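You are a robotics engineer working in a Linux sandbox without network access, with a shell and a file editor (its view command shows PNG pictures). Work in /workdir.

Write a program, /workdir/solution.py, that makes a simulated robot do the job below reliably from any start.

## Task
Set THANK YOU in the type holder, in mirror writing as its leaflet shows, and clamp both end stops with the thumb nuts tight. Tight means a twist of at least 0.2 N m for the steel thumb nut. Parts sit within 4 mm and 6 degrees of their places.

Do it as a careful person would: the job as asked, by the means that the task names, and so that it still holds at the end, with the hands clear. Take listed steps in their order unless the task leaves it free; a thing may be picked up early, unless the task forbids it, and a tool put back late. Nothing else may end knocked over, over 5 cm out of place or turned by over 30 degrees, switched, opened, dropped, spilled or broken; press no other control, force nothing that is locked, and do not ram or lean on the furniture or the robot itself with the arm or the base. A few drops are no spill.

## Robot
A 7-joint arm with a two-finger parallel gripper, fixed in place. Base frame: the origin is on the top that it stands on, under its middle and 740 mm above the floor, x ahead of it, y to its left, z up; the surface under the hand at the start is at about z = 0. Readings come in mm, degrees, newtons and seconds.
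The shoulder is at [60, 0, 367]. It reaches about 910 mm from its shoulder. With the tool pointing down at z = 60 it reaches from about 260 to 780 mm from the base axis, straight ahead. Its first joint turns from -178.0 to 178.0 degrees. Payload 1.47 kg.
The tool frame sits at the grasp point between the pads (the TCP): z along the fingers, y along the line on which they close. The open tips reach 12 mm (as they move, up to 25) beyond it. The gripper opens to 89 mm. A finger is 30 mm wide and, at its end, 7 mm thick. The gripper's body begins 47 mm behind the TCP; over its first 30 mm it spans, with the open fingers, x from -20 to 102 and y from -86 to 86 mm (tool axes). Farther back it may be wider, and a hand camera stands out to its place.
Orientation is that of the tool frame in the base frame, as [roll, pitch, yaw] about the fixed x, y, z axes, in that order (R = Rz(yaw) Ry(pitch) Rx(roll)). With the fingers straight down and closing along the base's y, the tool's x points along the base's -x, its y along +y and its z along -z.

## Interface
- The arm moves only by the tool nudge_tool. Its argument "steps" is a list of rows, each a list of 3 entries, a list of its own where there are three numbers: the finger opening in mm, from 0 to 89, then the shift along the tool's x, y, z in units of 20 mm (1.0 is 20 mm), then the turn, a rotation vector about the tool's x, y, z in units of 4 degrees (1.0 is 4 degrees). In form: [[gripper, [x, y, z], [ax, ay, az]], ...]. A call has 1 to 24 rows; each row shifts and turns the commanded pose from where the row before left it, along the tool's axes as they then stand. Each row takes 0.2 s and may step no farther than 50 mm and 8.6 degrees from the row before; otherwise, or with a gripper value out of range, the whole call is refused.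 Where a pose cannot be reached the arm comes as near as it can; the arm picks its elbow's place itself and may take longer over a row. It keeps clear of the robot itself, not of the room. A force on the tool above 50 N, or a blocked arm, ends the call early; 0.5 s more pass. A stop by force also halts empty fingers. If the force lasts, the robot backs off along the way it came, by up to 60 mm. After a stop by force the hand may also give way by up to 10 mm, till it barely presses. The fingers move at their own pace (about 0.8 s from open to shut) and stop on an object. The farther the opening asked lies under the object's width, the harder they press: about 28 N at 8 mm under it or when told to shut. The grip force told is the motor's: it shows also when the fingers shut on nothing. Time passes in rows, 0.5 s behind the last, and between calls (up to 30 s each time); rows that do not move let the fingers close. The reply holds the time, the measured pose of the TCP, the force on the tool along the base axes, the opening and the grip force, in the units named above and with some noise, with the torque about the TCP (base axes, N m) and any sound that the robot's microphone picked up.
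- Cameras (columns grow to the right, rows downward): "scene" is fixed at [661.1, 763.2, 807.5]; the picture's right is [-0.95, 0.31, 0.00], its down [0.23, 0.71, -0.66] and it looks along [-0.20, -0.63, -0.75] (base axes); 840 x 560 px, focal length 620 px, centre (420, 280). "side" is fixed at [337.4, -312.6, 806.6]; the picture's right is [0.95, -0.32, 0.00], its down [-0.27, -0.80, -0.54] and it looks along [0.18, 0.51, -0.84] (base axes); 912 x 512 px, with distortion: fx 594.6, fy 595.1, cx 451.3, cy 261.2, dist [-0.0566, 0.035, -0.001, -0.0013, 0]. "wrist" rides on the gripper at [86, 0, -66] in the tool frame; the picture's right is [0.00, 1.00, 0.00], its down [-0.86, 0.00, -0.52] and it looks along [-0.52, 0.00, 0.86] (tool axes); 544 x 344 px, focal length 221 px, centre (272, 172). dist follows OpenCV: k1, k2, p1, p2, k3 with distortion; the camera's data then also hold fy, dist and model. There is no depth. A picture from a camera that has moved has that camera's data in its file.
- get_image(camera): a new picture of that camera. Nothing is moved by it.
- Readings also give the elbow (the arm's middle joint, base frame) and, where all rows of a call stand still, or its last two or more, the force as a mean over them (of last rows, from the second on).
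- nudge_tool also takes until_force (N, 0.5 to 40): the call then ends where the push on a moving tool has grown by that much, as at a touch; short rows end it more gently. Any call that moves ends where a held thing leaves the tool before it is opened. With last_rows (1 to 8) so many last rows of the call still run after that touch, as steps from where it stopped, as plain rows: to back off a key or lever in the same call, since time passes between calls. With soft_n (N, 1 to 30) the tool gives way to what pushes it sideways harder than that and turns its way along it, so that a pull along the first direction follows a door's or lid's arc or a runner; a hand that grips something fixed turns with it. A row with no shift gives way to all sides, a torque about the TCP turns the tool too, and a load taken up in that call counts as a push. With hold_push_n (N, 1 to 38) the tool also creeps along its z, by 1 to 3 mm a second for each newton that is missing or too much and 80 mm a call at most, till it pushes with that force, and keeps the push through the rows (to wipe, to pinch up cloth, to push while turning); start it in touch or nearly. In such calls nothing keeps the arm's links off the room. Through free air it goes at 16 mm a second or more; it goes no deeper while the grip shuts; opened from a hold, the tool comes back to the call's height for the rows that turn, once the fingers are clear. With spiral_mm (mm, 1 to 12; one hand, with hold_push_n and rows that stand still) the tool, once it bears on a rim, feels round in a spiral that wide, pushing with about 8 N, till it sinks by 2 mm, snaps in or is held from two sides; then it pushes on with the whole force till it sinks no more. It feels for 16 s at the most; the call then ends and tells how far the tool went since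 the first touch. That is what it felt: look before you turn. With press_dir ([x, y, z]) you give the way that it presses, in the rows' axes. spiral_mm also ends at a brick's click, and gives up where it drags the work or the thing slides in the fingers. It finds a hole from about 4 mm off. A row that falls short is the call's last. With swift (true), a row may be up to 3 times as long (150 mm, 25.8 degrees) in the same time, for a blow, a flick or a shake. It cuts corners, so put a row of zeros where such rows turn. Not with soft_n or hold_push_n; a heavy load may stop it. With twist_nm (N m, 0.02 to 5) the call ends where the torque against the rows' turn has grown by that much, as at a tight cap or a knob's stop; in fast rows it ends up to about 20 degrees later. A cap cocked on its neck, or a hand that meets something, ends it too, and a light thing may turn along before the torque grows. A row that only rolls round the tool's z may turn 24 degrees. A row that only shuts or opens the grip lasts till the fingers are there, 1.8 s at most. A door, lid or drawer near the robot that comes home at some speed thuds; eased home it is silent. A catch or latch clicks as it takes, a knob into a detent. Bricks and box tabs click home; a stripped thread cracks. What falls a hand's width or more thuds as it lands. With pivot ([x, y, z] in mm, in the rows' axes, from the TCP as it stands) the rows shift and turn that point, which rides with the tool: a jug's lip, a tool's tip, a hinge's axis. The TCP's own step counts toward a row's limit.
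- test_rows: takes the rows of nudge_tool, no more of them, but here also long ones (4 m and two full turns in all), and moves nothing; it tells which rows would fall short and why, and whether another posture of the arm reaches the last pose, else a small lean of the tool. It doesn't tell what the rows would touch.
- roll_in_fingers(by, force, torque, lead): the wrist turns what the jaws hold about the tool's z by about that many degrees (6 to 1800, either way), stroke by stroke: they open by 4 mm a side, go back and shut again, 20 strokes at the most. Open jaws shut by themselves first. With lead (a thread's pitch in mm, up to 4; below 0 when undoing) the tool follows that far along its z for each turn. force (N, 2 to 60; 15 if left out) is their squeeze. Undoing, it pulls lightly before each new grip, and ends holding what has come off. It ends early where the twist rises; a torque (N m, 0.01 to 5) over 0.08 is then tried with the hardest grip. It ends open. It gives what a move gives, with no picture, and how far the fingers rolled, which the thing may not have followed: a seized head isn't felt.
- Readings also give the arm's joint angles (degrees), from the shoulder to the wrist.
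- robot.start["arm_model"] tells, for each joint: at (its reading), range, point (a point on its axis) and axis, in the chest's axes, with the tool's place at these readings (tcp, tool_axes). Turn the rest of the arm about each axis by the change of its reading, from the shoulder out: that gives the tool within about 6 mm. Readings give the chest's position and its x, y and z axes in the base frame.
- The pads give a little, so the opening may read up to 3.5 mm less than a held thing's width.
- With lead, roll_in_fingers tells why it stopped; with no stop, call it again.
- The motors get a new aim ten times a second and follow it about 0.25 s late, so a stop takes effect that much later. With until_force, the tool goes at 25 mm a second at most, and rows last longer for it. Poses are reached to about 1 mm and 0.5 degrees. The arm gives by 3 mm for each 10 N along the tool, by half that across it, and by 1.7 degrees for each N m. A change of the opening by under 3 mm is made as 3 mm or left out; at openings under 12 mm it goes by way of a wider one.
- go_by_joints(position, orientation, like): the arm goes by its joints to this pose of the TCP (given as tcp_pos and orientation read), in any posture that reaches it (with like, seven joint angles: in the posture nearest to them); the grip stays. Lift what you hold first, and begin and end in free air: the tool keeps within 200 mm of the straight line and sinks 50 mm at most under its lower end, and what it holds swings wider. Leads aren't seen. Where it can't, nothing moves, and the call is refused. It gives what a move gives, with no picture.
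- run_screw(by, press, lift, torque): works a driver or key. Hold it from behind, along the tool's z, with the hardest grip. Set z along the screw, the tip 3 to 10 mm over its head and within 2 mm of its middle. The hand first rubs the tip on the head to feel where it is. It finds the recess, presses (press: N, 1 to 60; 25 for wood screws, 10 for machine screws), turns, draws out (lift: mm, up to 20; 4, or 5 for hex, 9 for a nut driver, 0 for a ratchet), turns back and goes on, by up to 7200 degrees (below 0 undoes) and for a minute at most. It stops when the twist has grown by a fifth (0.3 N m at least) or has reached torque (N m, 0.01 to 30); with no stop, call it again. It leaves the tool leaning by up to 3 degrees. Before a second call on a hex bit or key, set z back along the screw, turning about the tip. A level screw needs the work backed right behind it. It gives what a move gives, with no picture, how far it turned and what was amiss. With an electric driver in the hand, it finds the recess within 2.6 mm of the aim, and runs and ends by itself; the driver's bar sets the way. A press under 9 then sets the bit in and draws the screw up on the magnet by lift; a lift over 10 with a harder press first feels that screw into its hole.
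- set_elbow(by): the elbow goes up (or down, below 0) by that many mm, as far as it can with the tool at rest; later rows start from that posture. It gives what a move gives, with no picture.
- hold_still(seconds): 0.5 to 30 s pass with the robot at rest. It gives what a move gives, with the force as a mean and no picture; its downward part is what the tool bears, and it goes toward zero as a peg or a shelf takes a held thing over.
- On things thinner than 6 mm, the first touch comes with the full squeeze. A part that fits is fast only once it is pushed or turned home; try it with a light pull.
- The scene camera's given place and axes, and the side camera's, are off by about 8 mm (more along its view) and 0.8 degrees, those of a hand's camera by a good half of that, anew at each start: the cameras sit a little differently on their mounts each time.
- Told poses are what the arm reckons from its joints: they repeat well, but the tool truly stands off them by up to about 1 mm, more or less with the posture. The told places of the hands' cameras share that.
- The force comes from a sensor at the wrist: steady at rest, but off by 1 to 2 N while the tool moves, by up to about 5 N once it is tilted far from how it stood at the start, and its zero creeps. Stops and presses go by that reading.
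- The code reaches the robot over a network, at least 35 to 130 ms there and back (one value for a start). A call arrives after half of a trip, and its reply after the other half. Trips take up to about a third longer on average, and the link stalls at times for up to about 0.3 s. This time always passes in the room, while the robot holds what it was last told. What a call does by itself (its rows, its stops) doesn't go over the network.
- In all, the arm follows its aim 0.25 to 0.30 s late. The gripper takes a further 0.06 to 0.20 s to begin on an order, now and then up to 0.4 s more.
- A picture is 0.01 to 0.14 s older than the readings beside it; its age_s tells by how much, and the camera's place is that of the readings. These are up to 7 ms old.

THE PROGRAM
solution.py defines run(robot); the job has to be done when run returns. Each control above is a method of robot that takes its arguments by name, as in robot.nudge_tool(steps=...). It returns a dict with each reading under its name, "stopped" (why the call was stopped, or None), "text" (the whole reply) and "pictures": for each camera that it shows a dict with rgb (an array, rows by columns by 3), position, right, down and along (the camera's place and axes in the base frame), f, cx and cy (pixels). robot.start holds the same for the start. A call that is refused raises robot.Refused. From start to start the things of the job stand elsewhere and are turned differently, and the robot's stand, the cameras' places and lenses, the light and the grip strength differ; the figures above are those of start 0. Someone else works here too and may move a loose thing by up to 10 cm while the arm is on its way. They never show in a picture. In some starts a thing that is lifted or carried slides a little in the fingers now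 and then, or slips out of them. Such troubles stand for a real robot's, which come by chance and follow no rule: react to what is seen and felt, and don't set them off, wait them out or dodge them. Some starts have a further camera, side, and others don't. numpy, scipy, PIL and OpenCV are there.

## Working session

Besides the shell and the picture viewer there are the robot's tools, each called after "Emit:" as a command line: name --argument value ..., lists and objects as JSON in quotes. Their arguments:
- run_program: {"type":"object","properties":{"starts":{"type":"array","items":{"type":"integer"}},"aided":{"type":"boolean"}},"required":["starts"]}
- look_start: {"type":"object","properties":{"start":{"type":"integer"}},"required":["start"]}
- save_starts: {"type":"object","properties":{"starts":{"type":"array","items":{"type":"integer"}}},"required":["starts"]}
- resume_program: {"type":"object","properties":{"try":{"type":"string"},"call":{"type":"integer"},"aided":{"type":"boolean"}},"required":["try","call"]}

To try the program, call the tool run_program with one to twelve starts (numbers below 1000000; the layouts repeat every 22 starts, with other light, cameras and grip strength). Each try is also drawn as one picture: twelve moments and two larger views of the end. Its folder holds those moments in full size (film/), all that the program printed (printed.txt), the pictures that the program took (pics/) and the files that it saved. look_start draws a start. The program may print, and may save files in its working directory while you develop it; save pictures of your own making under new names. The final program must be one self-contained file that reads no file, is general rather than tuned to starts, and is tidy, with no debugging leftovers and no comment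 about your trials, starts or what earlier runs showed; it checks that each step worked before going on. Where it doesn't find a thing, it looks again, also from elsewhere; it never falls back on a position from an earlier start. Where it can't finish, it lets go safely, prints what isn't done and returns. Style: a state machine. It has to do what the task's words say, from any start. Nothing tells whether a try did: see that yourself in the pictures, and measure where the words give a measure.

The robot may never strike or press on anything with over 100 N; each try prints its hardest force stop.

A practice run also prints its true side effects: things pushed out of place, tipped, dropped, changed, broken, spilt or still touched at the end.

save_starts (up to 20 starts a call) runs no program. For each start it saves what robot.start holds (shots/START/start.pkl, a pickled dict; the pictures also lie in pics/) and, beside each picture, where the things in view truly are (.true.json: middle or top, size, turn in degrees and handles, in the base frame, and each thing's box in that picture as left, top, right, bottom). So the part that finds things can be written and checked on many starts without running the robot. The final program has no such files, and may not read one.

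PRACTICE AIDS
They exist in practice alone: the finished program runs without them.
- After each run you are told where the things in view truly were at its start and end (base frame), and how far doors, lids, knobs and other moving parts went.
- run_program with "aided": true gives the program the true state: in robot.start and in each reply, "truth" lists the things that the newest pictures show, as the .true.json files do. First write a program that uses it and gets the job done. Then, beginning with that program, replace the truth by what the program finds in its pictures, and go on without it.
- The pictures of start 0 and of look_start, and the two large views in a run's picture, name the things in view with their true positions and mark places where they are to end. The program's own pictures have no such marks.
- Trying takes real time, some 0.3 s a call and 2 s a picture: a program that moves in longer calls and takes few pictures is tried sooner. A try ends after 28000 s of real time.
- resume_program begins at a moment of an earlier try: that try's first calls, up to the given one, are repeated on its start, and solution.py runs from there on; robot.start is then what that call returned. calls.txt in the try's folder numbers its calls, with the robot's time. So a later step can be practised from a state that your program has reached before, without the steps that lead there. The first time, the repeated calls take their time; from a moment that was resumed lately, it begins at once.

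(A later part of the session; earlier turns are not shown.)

Emit:
run_program --starts '[22013,22014,22015,22016,22017,22018,22019,22020,22021]'

```text
start 22013: the program ran to its end; ended at 771 s after 517 calls; force stops 0; side effects: none; picture: runs/078_start22013/film.png
truly, at the start (base frame, mm): type holder middle [176.0, 327.0, 19.0], turned -169.0 degrees; letter t type middle [313.0, 595.0, 12.0], turned 11.0 degrees; letter h type middle [339.0, 240.0, 12.0], turned -94.0 degrees; letter a type middle [410.0, 501.0, 12.0], turned -53.0 degrees; letter n type middle [311.0, -15.0, 12.0], turned -28.0 degrees; letter k type middle [222.0, 481.0, 12.0], turned -18.0 degrees; brass space middle [380.0, 182.0, 10.0], turned 128.0 degrees; letter y type middle [430.0, 597.0, 12.0], turned 45.0 degrees; letter o type middle [259.0, 17.0, 12.0], turned 168.0 degrees; letter u type middle [207.0, 656.0, 12.0], turned 119.0 degrees; black end stop middle [148.0, 471.0, 8.0], turned 23.0 degrees; black end stop middle [271.0, 172.0, 8.0], turned -21.0 degrees; steel thumb nut middle [285.0, 707.0, 7.0], turned -165.0 degrees; steel thumb nut middle [412.0, 133.0, 7.0], turned 58.0 degrees; letter e type middle [270.0, 565.0, 12.0], turned -87.0 degrees
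truly, at the end (base frame, mm): type holder middle [176.0, 327.0, 19.0], turned -169.0 degrees; letter t type middle [243.0, 339.0, 32.0], turned 11.0 degrees; letter h type middle [227.0, 337.0, 32.0], turned 11.0 degrees; letter a type middle [210.0, 334.0, 32.0], turned 11.0 degrees; letter n type middle [193.0, 330.0, 32.0], turned -169.0 degrees; letter k type middle [176.0, 327.0, 32.0], turned 11.0 degrees; brass space middle [161.0, 324.0, 30.0], turned -169.0 degrees; letter y type middle [145.0, 321.0, 32.0], turned 11.0 degrees; letter o type middle [128.0, 318.0, 32.0], turned 11.0 degrees; letter u type middle [110.0, 314.0, 32.0], turned 11.0 degrees; black end stop middle [278.0, 346.0, 19.0], turned 11.0 degrees; black end stop middle [76.0, 308.0, 19.0], turned -169.0 degrees; steel thumb nut middle [64.0, 305.0, 33.0], turned 172.0 degrees; steel thumb nut middle [289.0, 348.0, 33.0], turned -57.0 degrees; letter e type middle [270.0, 565.0, 12.0], turned -87.0 degrees; letter v type middle [200.0, 40.0, 12.0], turned -90.0 degrees
THANK YOU is set and both end stops are clamped.
On the way: the O lies awkwardly (1x).
On the way: the fingers shut on nothing in place of the stop (1x).
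On the way: the nut lies awkwardly (1x).

start 22014: the program ran to its end; ended at 687 s after 486 calls; force stops 0; side effects: none; picture: runs/078_start22014/film.png
truly, at the start (base frame, mm): type holder middle [189.0, 282.0, 19.0], turned 148.0 degrees; letter t type middle [276.0, 453.0, 12.0], turned -115.0 degrees; letter h type middle [198.0, 134.0, 12.0], turned 123.0 degrees; letter a type middle [96.0, 516.0, 12.0], turned -98.0 degrees; letter n type middle [362.0, 176.0, 12.0], turned 121.0 degrees; letter k type middle [189.0, 532.0, 12.0], turned -69.0 degrees; brass space middle [462.0, -39.0, 10.0], turned -50.0 degrees; letter y type middle [372.0, 399.0, 12.0], turned -22.0 degrees; letter o type middle [281.0, 13.0, 12.0], turned 111.0 degrees; letter u type middle [207.0, 668.0, 12.0], turned -150.0 degrees; black end stop middle [339.0, 583.0, 8.0], turned 50.0 degrees; black end stop middle [266.0, 121.0, 8.0], turned -102.0 degrees; steel thumb nut middle [192.0, 622.0, 7.0], turned -151.0 degrees; steel thumb nut middle [337.0, -65.0, 7.0], turned -90.0 degrees; letter e type middle [270.0, 515.0, 12.0], turned -87.0 degrees; type leaflet middle [556.0, 309.0, 133.0], turned -89.0 degrees
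truly, at the end (base frame, mm): type holder middle [189.0, 281.0, 19.0], turned 148.0 degrees; letter t type middle [131.0, 318.0, 32.0], turned 148.0 degrees; letter h type middle [145.0, 309.0, 32.0], turned 148.0 degrees; letter a type middle [160.0, 300.0, 32.0], turned 148.0 degrees; letter n type middle [174.0, 290.0, 32.0], turned -32.0 degrees; letter k type middle [189.0, 282.0, 32.0], turned 148.0 degrees; brass space middle [202.0, 273.0, 30.0], turned 148.0 degrees; letter y type middle [215.0, 264.0, 32.0], turned 148.0 degrees; letter o type middle [230.0, 255.0, 32.0], turned -32.0 degrees; letter u type middle [246.0, 246.0, 32.0], turned 148.0 degrees; black end stop middle [275.0, 227.0, 19.0], turned -32.0 degrees; black end stop middle [102.0, 337.0, 19.0], turned 148.0 degrees; steel thumb nut middle [286.0, 220.0, 33.0], turned -14.0 degrees; steel thumb nut middle [92.0, 343.0, 33.0], turned 136.0 degrees; letter v type middle [200.0, -10.0, 12.0], turned -90.0 degrees; letter e type middle [270.0, 515.0, 12.0], turned -87.0 degrees
THANK YOU is set and both end stops are clamped.
On the way: the fingers shut on nothing in place of the T (1x).
On the way: the H lies awkwardly (1x).

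start 22015: the program ran to its end; ended at 689 s after 466 calls; force stops 0; side effects: none; picture: runs/078_start22015/film.png
truly, at the start (base frame, mm): type holder middle [306.0, 88.0, 19.0], turned -60.0 degrees; letter t type middle [519.0, 109.0, 12.0], turned -89.0 degrees; letter h type middle [363.0, -241.0, 12.0], turned -145.0 degrees; letter a type middle [472.0, 208.0, 12.0], turned -116.0 degrees; letter n type middle [204.0, -155.0, 12.0], turned 149.0 degrees; letter k type middle [456.0, 75.0, 12.0], turned -123.0 degrees; brass space middle [101.0, -231.0, 10.0], turned 81.0 degrees; letter y type middle [492.0, 149.0, 12.0], turned -101.0 degrees; letter o type middle [161.0, -52.0, 12.0], turned -8.0 degrees; letter u type middle [734.0, 191.0, 12.0], turned -177.0 degrees; black end stop middle [343.0, 299.0, 8.0], turned -180.0 degrees; black end stop middle [254.0, -193.0, 8.0], turned 9.0 degrees; steel thumb nut middle [505.0, 41.0, 7.0], turned -90.0 degrees; steel thumb nut middle [521.0, -24.0, 7.0], turned -161.0 degrees; type leaflet middle [662.0, -139.0, 133.0], turned -137.0 degrees; letter e type middle [590.0, 209.0, 12.0], turned -132.0 degrees
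truly, at the end (base frame, mm): type holder middle [306.0, 88.0, 19.0], turned -60.0 degrees; letter t type middle [272.0, 148.0, 32.0], turned 120.0 degrees; letter h type middle [280.0, 134.0, 32.0], turned 120.0 degrees; letter a type middle [289.0, 119.0, 32.0], turned 120.0 degrees; letter n type middle [297.0, 104.0, 32.0], turned 120.0 degrees; letter k type middle [306.0, 88.0, 32.0], turned 119.0 degrees; brass space middle [314.0, 74.0, 30.0], turned -60.0 degrees; letter y type middle [322.0, 61.0, 32.0], turned 120.0 degrees; letter o type middle [330.0, 45.0, 32.0], turned -60.0 degrees; letter u type middle [339.0, 30.0, 32.0], turned 120.0 degrees; black end stop middle [255.0, 178.0, 19.0], turned 120.0 degrees; black end stop middle [357.0, -1.0, 19.0], turned -61.0 degrees; steel thumb nut middle [249.0, 188.0, 33.0], turned 80.0 degrees; steel thumb nut middle [362.0, -12.0, 33.0], turned 38.0 degrees; letter v type middle [170.0, -113.0, 12.0], turned -135.0 degrees; letter r type middle [177.0, -205.0, 12.0], turned -135.0 degrees
THANK YOU is set and both end stops are clamped.
On the way: the O lies awkwardly (1x).

start 22016: the program ran to its end; ended at 949 s after 671 calls; force stops 0; side effects: none; picture: runs/078_start22016/film.png
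truly, at the start (base frame, mm): type holder middle [142.0, 453.0, 19.0], turned -77.0 degrees; letter t type middle [121.0, 632.0, 12.0], turned -17.0 degrees; letter h type middle [247.0, 358.0, 12.0], turned -75.0 degrees; letter a type middle [418.0, 472.0, 12.0], turned -178.0 degrees; letter n type middle [179.0, 201.0, 12.0], turned 135.0 degrees; letter k type middle [272.0, 712.0, 12.0], turned 74.0 degrees; brass space middle [471.0, 91.0, 10.0], turned 44.0 degrees; letter y type middle [382.0, 699.0, 12.0], turned -31.0 degrees; letter o type middle [329.0, 250.0, 12.0], turned -117.0 degrees; letter u type middle [377.0, 475.0, 12.0], turned 118.0 degrees; black end stop middle [330.0, 399.0, 8.0], turned 158.0 degrees; black end stop middle [399.0, 247.0, 8.0], turned 11.0 degrees; steel thumb nut middle [365.0, 598.0, 7.0], turned 175.0 degrees; steel thumb nut middle [315.0, 148.0, 7.0], turned -30.0 degrees; letter e type middle [270.0, 615.0, 12.0], turned -87.0 degrees; type leaflet middle [559.0, 362.0, 133.0], turned -90.0 degrees
truly, at the end (base frame, mm): type holder middle [142.0, 453.0, 19.0], turned -77.0 degrees; letter t type middle [127.0, 519.0, 32.0], turned 103.0 degrees; letter h type middle [131.0, 503.0, 32.0], turned 103.0 degrees; letter a type middle [135.0, 486.0, 32.0], turned 103.0 degrees; letter n type middle [138.0, 470.0, 32.0], turned -77.0 degrees; letter k type middle [142.0, 453.0, 32.0], turned 103.0 degrees; brass space middle [146.0, 438.0, 30.0], turned -77.0 degrees; letter y type middle [149.0, 422.0, 32.0], turned 103.0 degrees; letter o type middle [153.0, 405.0, 32.0], turned -77.0 degrees; letter u type middle [157.0, 388.0, 32.0], turned 103.0 degrees; black end stop middle [119.0, 554.0, 19.0], turned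 104.0 degrees; black end stop middle [165.0, 353.0, 19.0], turned -77.0 degrees; steel thumb nut middle [116.0, 565.0, 33.0], turned -91.0 degrees; steel thumb nut middle [168.0, 341.0, 33.0], turned -54.0 degrees; letter e type middle [270.0, 615.0, 12.0], turned -87.0 degrees; letter v type middle [200.0, 90.0, 12.0], turned -90.0 degrees
THANK YOU is set and both end stops are clamped.
On the way: the N lies awkwardly (1x).
On the way: the K lies awkwardly (1x).
On the way: the space slipped out of the fingers (1x).
On the way: the space lies awkwardly (1x).
On the way: the Y lies awkwardly (1x).
On the way: the O slipped out of the fingers (1x).
On the way: the O has slid in the fingers (1x).
On the way: the nut slipped out of the fingers (1x).

start 22017: the program ran to its end; ended at 755 s after 531 calls; force stops 0; side effects: none; picture: runs/078_start22017/film.png
truly, at the start (base frame, mm): type holder middle [266.0, 376.0, 19.0], turned 85.0 degrees; letter t type middle [138.0, 455.0, 12.0], turned -139.0 degrees; letter h type middle [387.0, 94.0, 12.0], turned 46.0 degrees; letter a type middle [305.0, 690.0, 12.0], turned 165.0 degrees; letter n type middle [256.0, 2.0, 12.0], turned -146.0 degrees; letter k type middle [81.0, 418.0, 12.0], turned 24.0 degrees; brass space middle [281.0, 180.0, 10.0], turned -35.0 degrees; letter y type middle [135.0, 586.0, 12.0], turned 68.0 degrees; letter o type middle [239.0, 208.0, 12.0], turned 165.0 degrees; letter u type middle [252.0, 778.0, 12.0], turned 14.0 degrees; black end stop middle [263.0, 578.0, 8.0], turned -13.0 degrees; black end stop middle [313.0, 130.0, 8.0], turned -171.0 degrees; steel thumb nut middle [360.0, 546.0, 7.0], turned 78.0 degrees; steel thumb nut middle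 [233.0, 144.0, 7.0], turned 133.0 degrees; letter e type middle [220.0, 665.0, 12.0], turned -87.0 degrees; letter v type middle [150.0, 140.0, 12.0], turned -90.0 degrees
truly, at the end (base frame, mm): type holder middle [266.0, 376.0, 19.0], turned 85.0 degrees; letter t type middle [272.0, 444.0, 32.0], turned 85.0 degrees; letter h type middle [271.0, 427.0, 32.0], turned 85.0 degrees; letter a type middle [269.0, 410.0, 32.0], turned 85.0 degrees; letter n type middle [268.0, 393.0, 32.0], turned 85.0 degrees; letter k type middle [266.0, 376.0, 32.0], turned 85.0 degrees; brass space middle [265.0, 360.0, 30.0], turned -95.0 degrees; letter y type middle [263.0, 344.0, 32.0], turned 85.0 degrees; letter o type middle [262.0, 327.0, 32.0], turned -95.0 degrees; letter u type middle [260.0, 309.0, 32.0], turned 85.0 degrees; black end stop middle [276.0, 479.0, 19.0], turned 85.0 degrees; black end stop middle [257.0, 274.0, 19.0], turned -95.0 degrees; steel thumb nut middle [256.0, 262.0, 33.0], turned 4.0 degrees; steel thumb nut middle [276.0, 490.0, 33.0], turned -92.0 degrees; type leaflet middle [520.0, 419.0, 133.0], turned -88.0 degrees; letter v type middle [150.0, 140.0, 12.0], turned -90.0 degrees
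THANK YOU is set and both end stops are clamped.
On the way: the A lies awkwardly (1x).
On the way: the N lies awkwardly (1x).
On the way: the U lies awkwardly (1x).
On the way: the stop is no longer where it was seen (1x).
On the way: the stop lies awkwardly (1x).

start 22018: the program ran to its end; ended at 710 s after 493 calls; force stops 0; side effects: none; picture: runs/078_start22018/film.png
truly, at the start (base frame, mm): type holder middle [143.0, 324.0, 19.0], turned -49.0 degrees; letter t type middle [53.0, 525.0, 12.0], turned 81.0 degrees; letter h type middle [276.0, 29.0, 12.0], turned -120.0 degrees; letter a type middle [-15.0, 617.0, 12.0], turned -51.0 degrees; letter n type middle [299.0, 204.0, 12.0], turned 79.0 degrees; letter k type middle [239.0, 638.0, 12.0], turned -145.0 degrees; brass space middle [336.0, 81.0, 10.0], turned 106.0 degrees; letter y type middle [256.0, 500.0, 12.0], turned 69.0 degrees; letter o type middle [259.0, -32.0, 12.0], turned 90.0 degrees; letter u type middle [326.0, 607.0, 12.0], turned -141.0 degrees; black end stop middle [306.0, 353.0, 8.0], turned -154.0 degrees; black end stop middle [155.0, 109.0, 8.0], turned -135.0 degrees; steel thumb nut middle [382.0, 276.0, 7.0], turned 140.0 degrees; steel thumb nut middle [261.0, 83.0, 7.0], turned -89.0 degrees; letter e type middle [220.0, 565.0, 12.0], turned -87.0 degrees; type leaflet middle [525.0, 329.0, 133.0], turned -90.0 degrees
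truly, at the end (base frame, mm): type holder middle [143.0, 324.0, 19.0], turned -50.0 degrees; letter t type middle [99.0, 375.0, 32.0], turned 131.0 degrees; letter h type middle [110.0, 363.0, 32.0], turned 131.0 degrees; letter a type middle [121.0, 350.0, 32.0], turned 131.0 degrees; letter n type middle [132.0, 337.0, 32.0], turned 131.0 degrees; letter k type middle [143.0, 324.0, 32.0], turned 131.0 degrees; brass space middle [153.0, 312.0, 30.0], turned -49.0 degrees; letter y type middle [163.0, 300.0, 32.0], turned 131.0 degrees; letter o type middle [176.0, 286.0, 32.0], turned 130.0 degrees; letter u type middle [187.0, 273.0, 32.0], turned 130.0 degrees; black end stop middle [76.0, 401.0, 19.0], turned 131.0 degrees; black end stop middle [209.0, 246.0, 19.0], turned -50.0 degrees; steel thumb nut middle [217.0, 237.0, 33.0], turned 107.0 degrees; steel thumb nut middle [68.0, 411.0, 33.0], turned -59.0 degrees; letter v type middle [150.0, 40.0, 12.0], turned -90.0 degrees; letter e type middle [220.0, 565.0, 12.0], turned -87.0 degrees
THANK YOU is set and both end stops are clamped.
On the way: the O lies awkwardly (1x).
On the way: the stop lies awkwardly (1x).

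start 22019: the program ran to its end; ended at 762 s after 520 calls; force stops 0; side effects: none; picture: runs/078_start22019/film.png
truly, at the start (base frame, mm): type holder middle [417.0, 78.0, 19.0], turned -135.0 degrees; letter t type middle [540.0, 33.0, 12.0], turned -114.0 degrees; letter h type middle [159.0, -47.0, 12.0], turned 36.0 degrees; letter a type middle [767.0, 268.0, 12.0], turned 110.0 degrees; letter n type middle [242.0, -236.0, 12.0], turned 179.0 degrees; letter k type middle [690.0, 175.0, 12.0], turned 73.0 degrees; brass space middle [315.0, -58.0, 10.0], turned 134.0 degrees; letter y type middle [598.0, 219.0, 12.0], turned 38.0 degrees; letter o type middle [262.0, -16.0, 12.0], turned 170.0 degrees; letter u type middle [486.0, 301.0, 12.0], turned 63.0 degrees; black end stop middle [466.0, 2.0, 8.0], turned -175.0 degrees; black end stop middle [349.0, -127.0, 8.0], turned -171.0 degrees; steel thumb nut middle [337.0, 158.0, 7.0], turned 133.0 degrees; steel thumb nut middle [288.0, -173.0, 7.0], turned -133.0 degrees; type leaflet middle [682.0, -85.0, 133.0], turned -139.0 degrees; letter v type middle [205.0, -78.0, 12.0], turned -135.0 degrees
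truly, at the end (base frame, mm): type holder middle [417.0, 78.0, 19.0], turned -135.0 degrees; letter t type middle [465.0, 126.0, 32.0], turned 45.0 degrees; letter h type middle [454.0, 114.0, 32.0], turned 45.0 degrees; letter a type middle [442.0, 102.0, 32.0], turned 45.0 degrees; letter n type middle [429.0, 90.0, 32.0], turned -135.0 degrees; letter k type middle [417.0, 78.0, 32.0], turned 45.0 degrees; brass space middle [406.0, 67.0, 30.0], turned -135.0 degrees; letter y type middle [395.0, 56.0, 32.0], turned 45.0 degrees; letter o type middle [383.0, 43.0, 32.0], turned -135.0 degrees; letter u type middle [370.0, 31.0, 32.0], turned 45.0 degrees; black end stop middle [489.0, 150.0, 19.0], turned 45.0 degrees; black end stop middle [344.0, 5.0, 19.0], turned -135.0 degrees; steel thumb nut middle [498.0, 159.0, 33.0], turned -102.0 degrees; steel thumb nut middle [336.0, -4.0, 33.0], turned -160.0 degrees; letter v type middle [205.0, -78.0, 12.0], turned -135.0 degrees; letter e type middle [626.0, 244.0, 12.0], turned -132.0 degrees
THANK YOU is set and both end stops are clamped.
On the way: the H lies awkwardly (1x).
On the way: the A lies awkwardly (1x).
On the way: the space is no longer where it was seen (1x).
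On the way: the O lies awkwardly (1x).

start 22020: the program ran to its end; ended at 1025 s after 696 calls; force stops 0; side effects: none; picture: runs/078_start22020/film.png
truly, at the start (base frame, mm): type holder middle [133.0, 424.0, 19.0], turned -14.0 degrees; letter t type middle [-20.0, 520.0, 12.0], turned 8.0 degrees; letter h type middle [165.0, 18.0, 12.0], turned -19.0 degrees; letter a type middle [317.0, 647.0, 12.0], turned 38.0 degrees; letter n type middle [288.0, 65.0, 12.0], turned -131.0 degrees; letter k type middle [134.0, 566.0, 12.0], turned 107.0 degrees; brass space middle [360.0, 165.0, 10.0], turned 54.0 degrees; letter y type middle [265.0, 686.0, 12.0], turned -67.0 degrees; letter o type middle [312.0, 288.0, 12.0], turned 164.0 degrees; letter u type middle [312.0, 580.0, 12.0], turned 135.0 degrees; black end stop middle [346.0, 379.0, 8.0], turned 161.0 degrees; black end stop middle [184.0, 174.0, 8.0], turned 109.0 degrees; steel thumb nut middle [354.0, 526.0, 7.0], turned 85.0 degrees; steel thumb nut middle [114.0, 291.0, 7.0], turned -77.0 degrees; type leaflet middle [499.0, 386.0, 133.0], turned -87.0 degrees; stamped proof lid middle [540.0, -20.0, 13.0], turned -96.0 degrees
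truly, at the end (base frame, mm): 
THANK YOU is set and both end stops are clamped.
On the way: the H lies awkwardly (1x).
On the way: the N slipped out of the fingers (1x).
On the way: the fingers shut on nothing in place of the space (1x).
On the way: the space lies awkwardly (2x).
On the way: the space slipped out of the fingers (1x).
On the way: there is no way to the place of the space (1x).
On the way: the space has slid in the fingers (1x).
On the way: the Y lies awkwardly (1x).
On the way: the stop lies awkwardly (2x).
On the way: the stop slipped out of the fingers (1x).

start 22021: the program ran to its end; ended at 724 s after 494 calls; force stops 0; side effects: none; picture: runs/078_start22021/film.png
truly, at the start (base frame, mm): type holder middle [117.0, 264.0, 19.0], turned -169.0 degrees; letter t type middle [419.0, 578.0, 12.0], turned -4.0 degrees; letter h type middle [362.0, 224.0, 12.0], turned -87.0 degrees; letter a type middle [216.0, 622.0, 12.0], turned 120.0 degrees; letter n type middle [444.0, -56.0, 12.0], turned -75.0 degrees; letter k type middle [360.0, 610.0, 12.0], turned -124.0 degrees; brass space middle [291.0, 65.0, 10.0], turned -180.0 degrees; letter y type middle [163.0, 423.0, 12.0], turned -8.0 degrees; letter o type middle [487.0, 105.0, 12.0], turned 119.0 degrees; letter u type middle [270.0, 368.0, 12.0], turned 146.0 degrees; black end stop middle [288.0, 495.0, 8.0], turned -141.0 degrees; black end stop middle [390.0, 289.0, 8.0], turned -169.0 degrees; steel thumb nut middle [227.0, 499.0, 7.0], turned 161.0 degrees; steel thumb nut middle [325.0, 164.0, 7.0], turned 108.0 degrees; type leaflet middle [564.0, 372.0, 133.0], turned -88.0 degrees; letter e type middle [270.0, 565.0, 12.0], turned -87.0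 degrees
truly, at the end (base frame, mm): type holder middle [120.0, 304.0, 19.0], turned -174.0 degrees; letter t type middle [187.0, 310.0, 32.0], turned 5.0 degrees; letter h type middle [171.0, 309.0, 32.0], turned 5.0 degrees; letter a type middle [154.0, 307.0, 32.0], turned 5.0 degrees; letter n type middle [137.0, 305.0, 32.0], turned 5.0 degrees; letter k type middle [120.0, 303.0, 32.0], turned 6.0 degrees; brass space middle [104.0, 302.0, 30.0], turned -174.0 degrees; letter y type middle [88.0, 301.0, 32.0], turned 6.0 degrees; letter o type middle [71.0, 299.0, 32.0], turned 6.0 degrees; letter u type middle [53.0, 297.0, 32.0], turned 6.0 degrees; black end stop middle [223.0, 314.0, 19.0], turned 5.0 degrees; black end stop middle [17.0, 294.0, 19.0], turned -174.0 degrees; steel thumb nut middle [234.0, 315.0, 33.0], turned 8.0 degrees; steel thumb nut middle [6.0, 293.0, 33.0], turned 132.0 degrees; letter e type middle [270.0, 565.0, 12.0], turned -87.0 degrees; letter v type middle [200.0, 40.0, 12.0], turned -90.0 degrees
THANK YOU is set and both end stops are clamped.
On the way: the holder stands in the way of the hand (2x).
```

```bash
cd /workdir; ls runs/078_start22020; ls runs/078_start22020/film; ls runs/078_start22020/pics | tail -12; tail -30 runs/078_start22020/printed.txt
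```

```text
calls.txt
film
film.png
pics
printed.txt
solution.py
00_0s.png
01_39s.png
02_76s.png
03_114s.png
04_171s.png
05_252s.png
06_349s.png
07_483s.png
08_666s.png
09_782s.png
10_917s.png
11_1025s.png
662_wrist.json
662_wrist.png
666_wrist.json
666_wrist.png
669_wrist.json
669_wrist.png
747_wrist.json
747_wrist.png
749_wrist.json
749_wrist.png
751_wrist.json
751_wrist.png
THANK YOU is set and both end stops are clamped.
On the way: the H lies awkwardly (1x).
On the way: the N slipped out of the fingers (1x).
On the way: the fingers shut on nothing in place of the space (1x).
On the way: the space lies awkwardly (2x).
On the way: the space slipped out of the fingers (1x).
On the way: there is no way to the place of the space (1x).
On the way: the space has slid in the fingers (1x).
On the way: the Y lies awkwardly (1x).
On the way: the stop lies awkwardly (2x).
On the way: the stop slipped out of the fingers (1x).
```

View /workdir/runs/078_start22020/film.png

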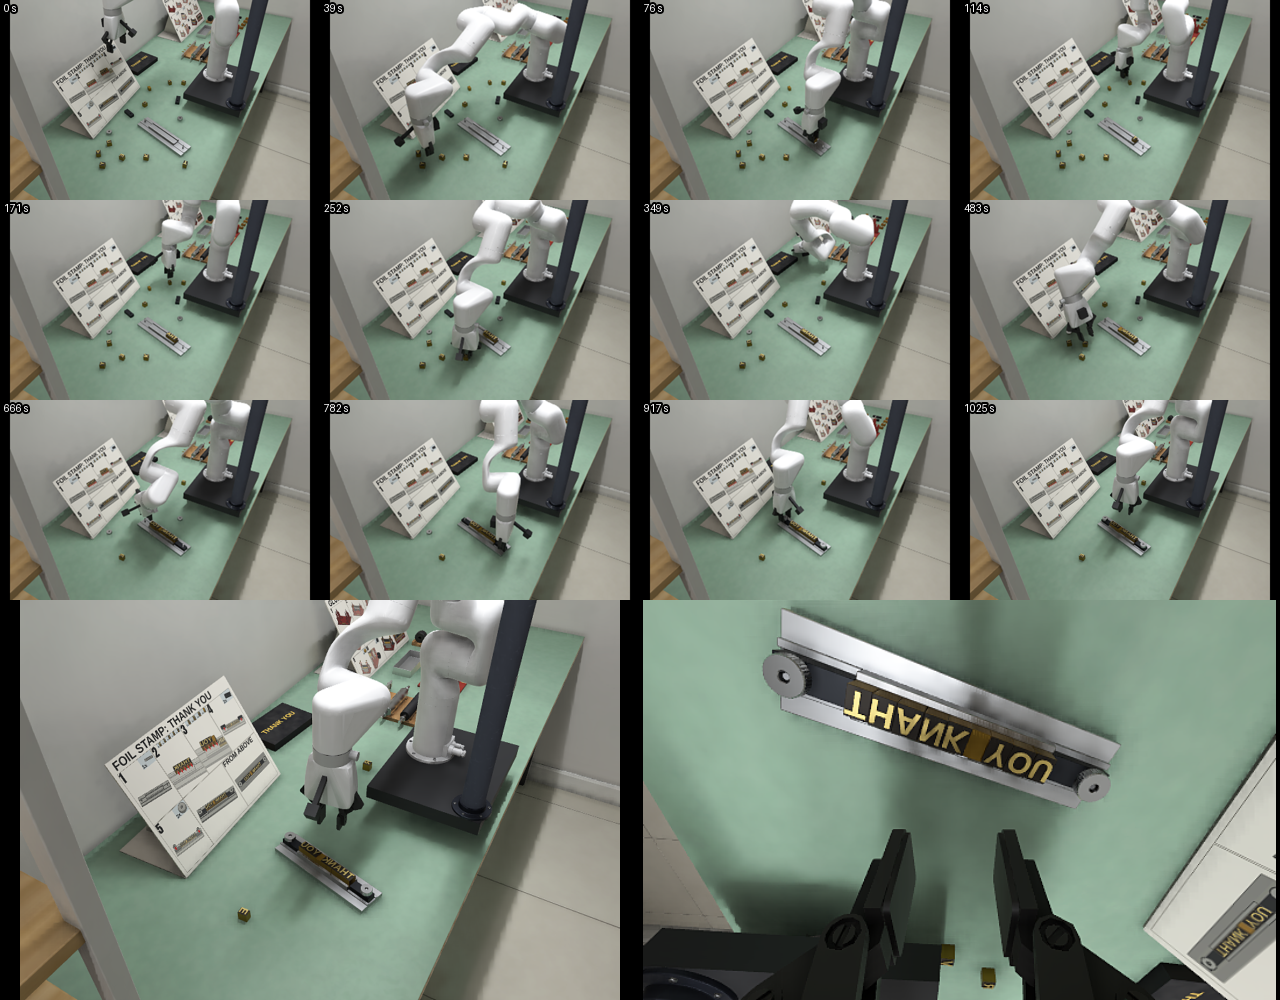

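```bash
cd /workdir; cmp solution.py runs/078_start22020/solution.py && echo same; wc -l solution.py; grep -n "open(\|pickle\|truth\|imwrite\|np.load\|np.save" solution.py | head
```

```text
same
2034 solution.py
```

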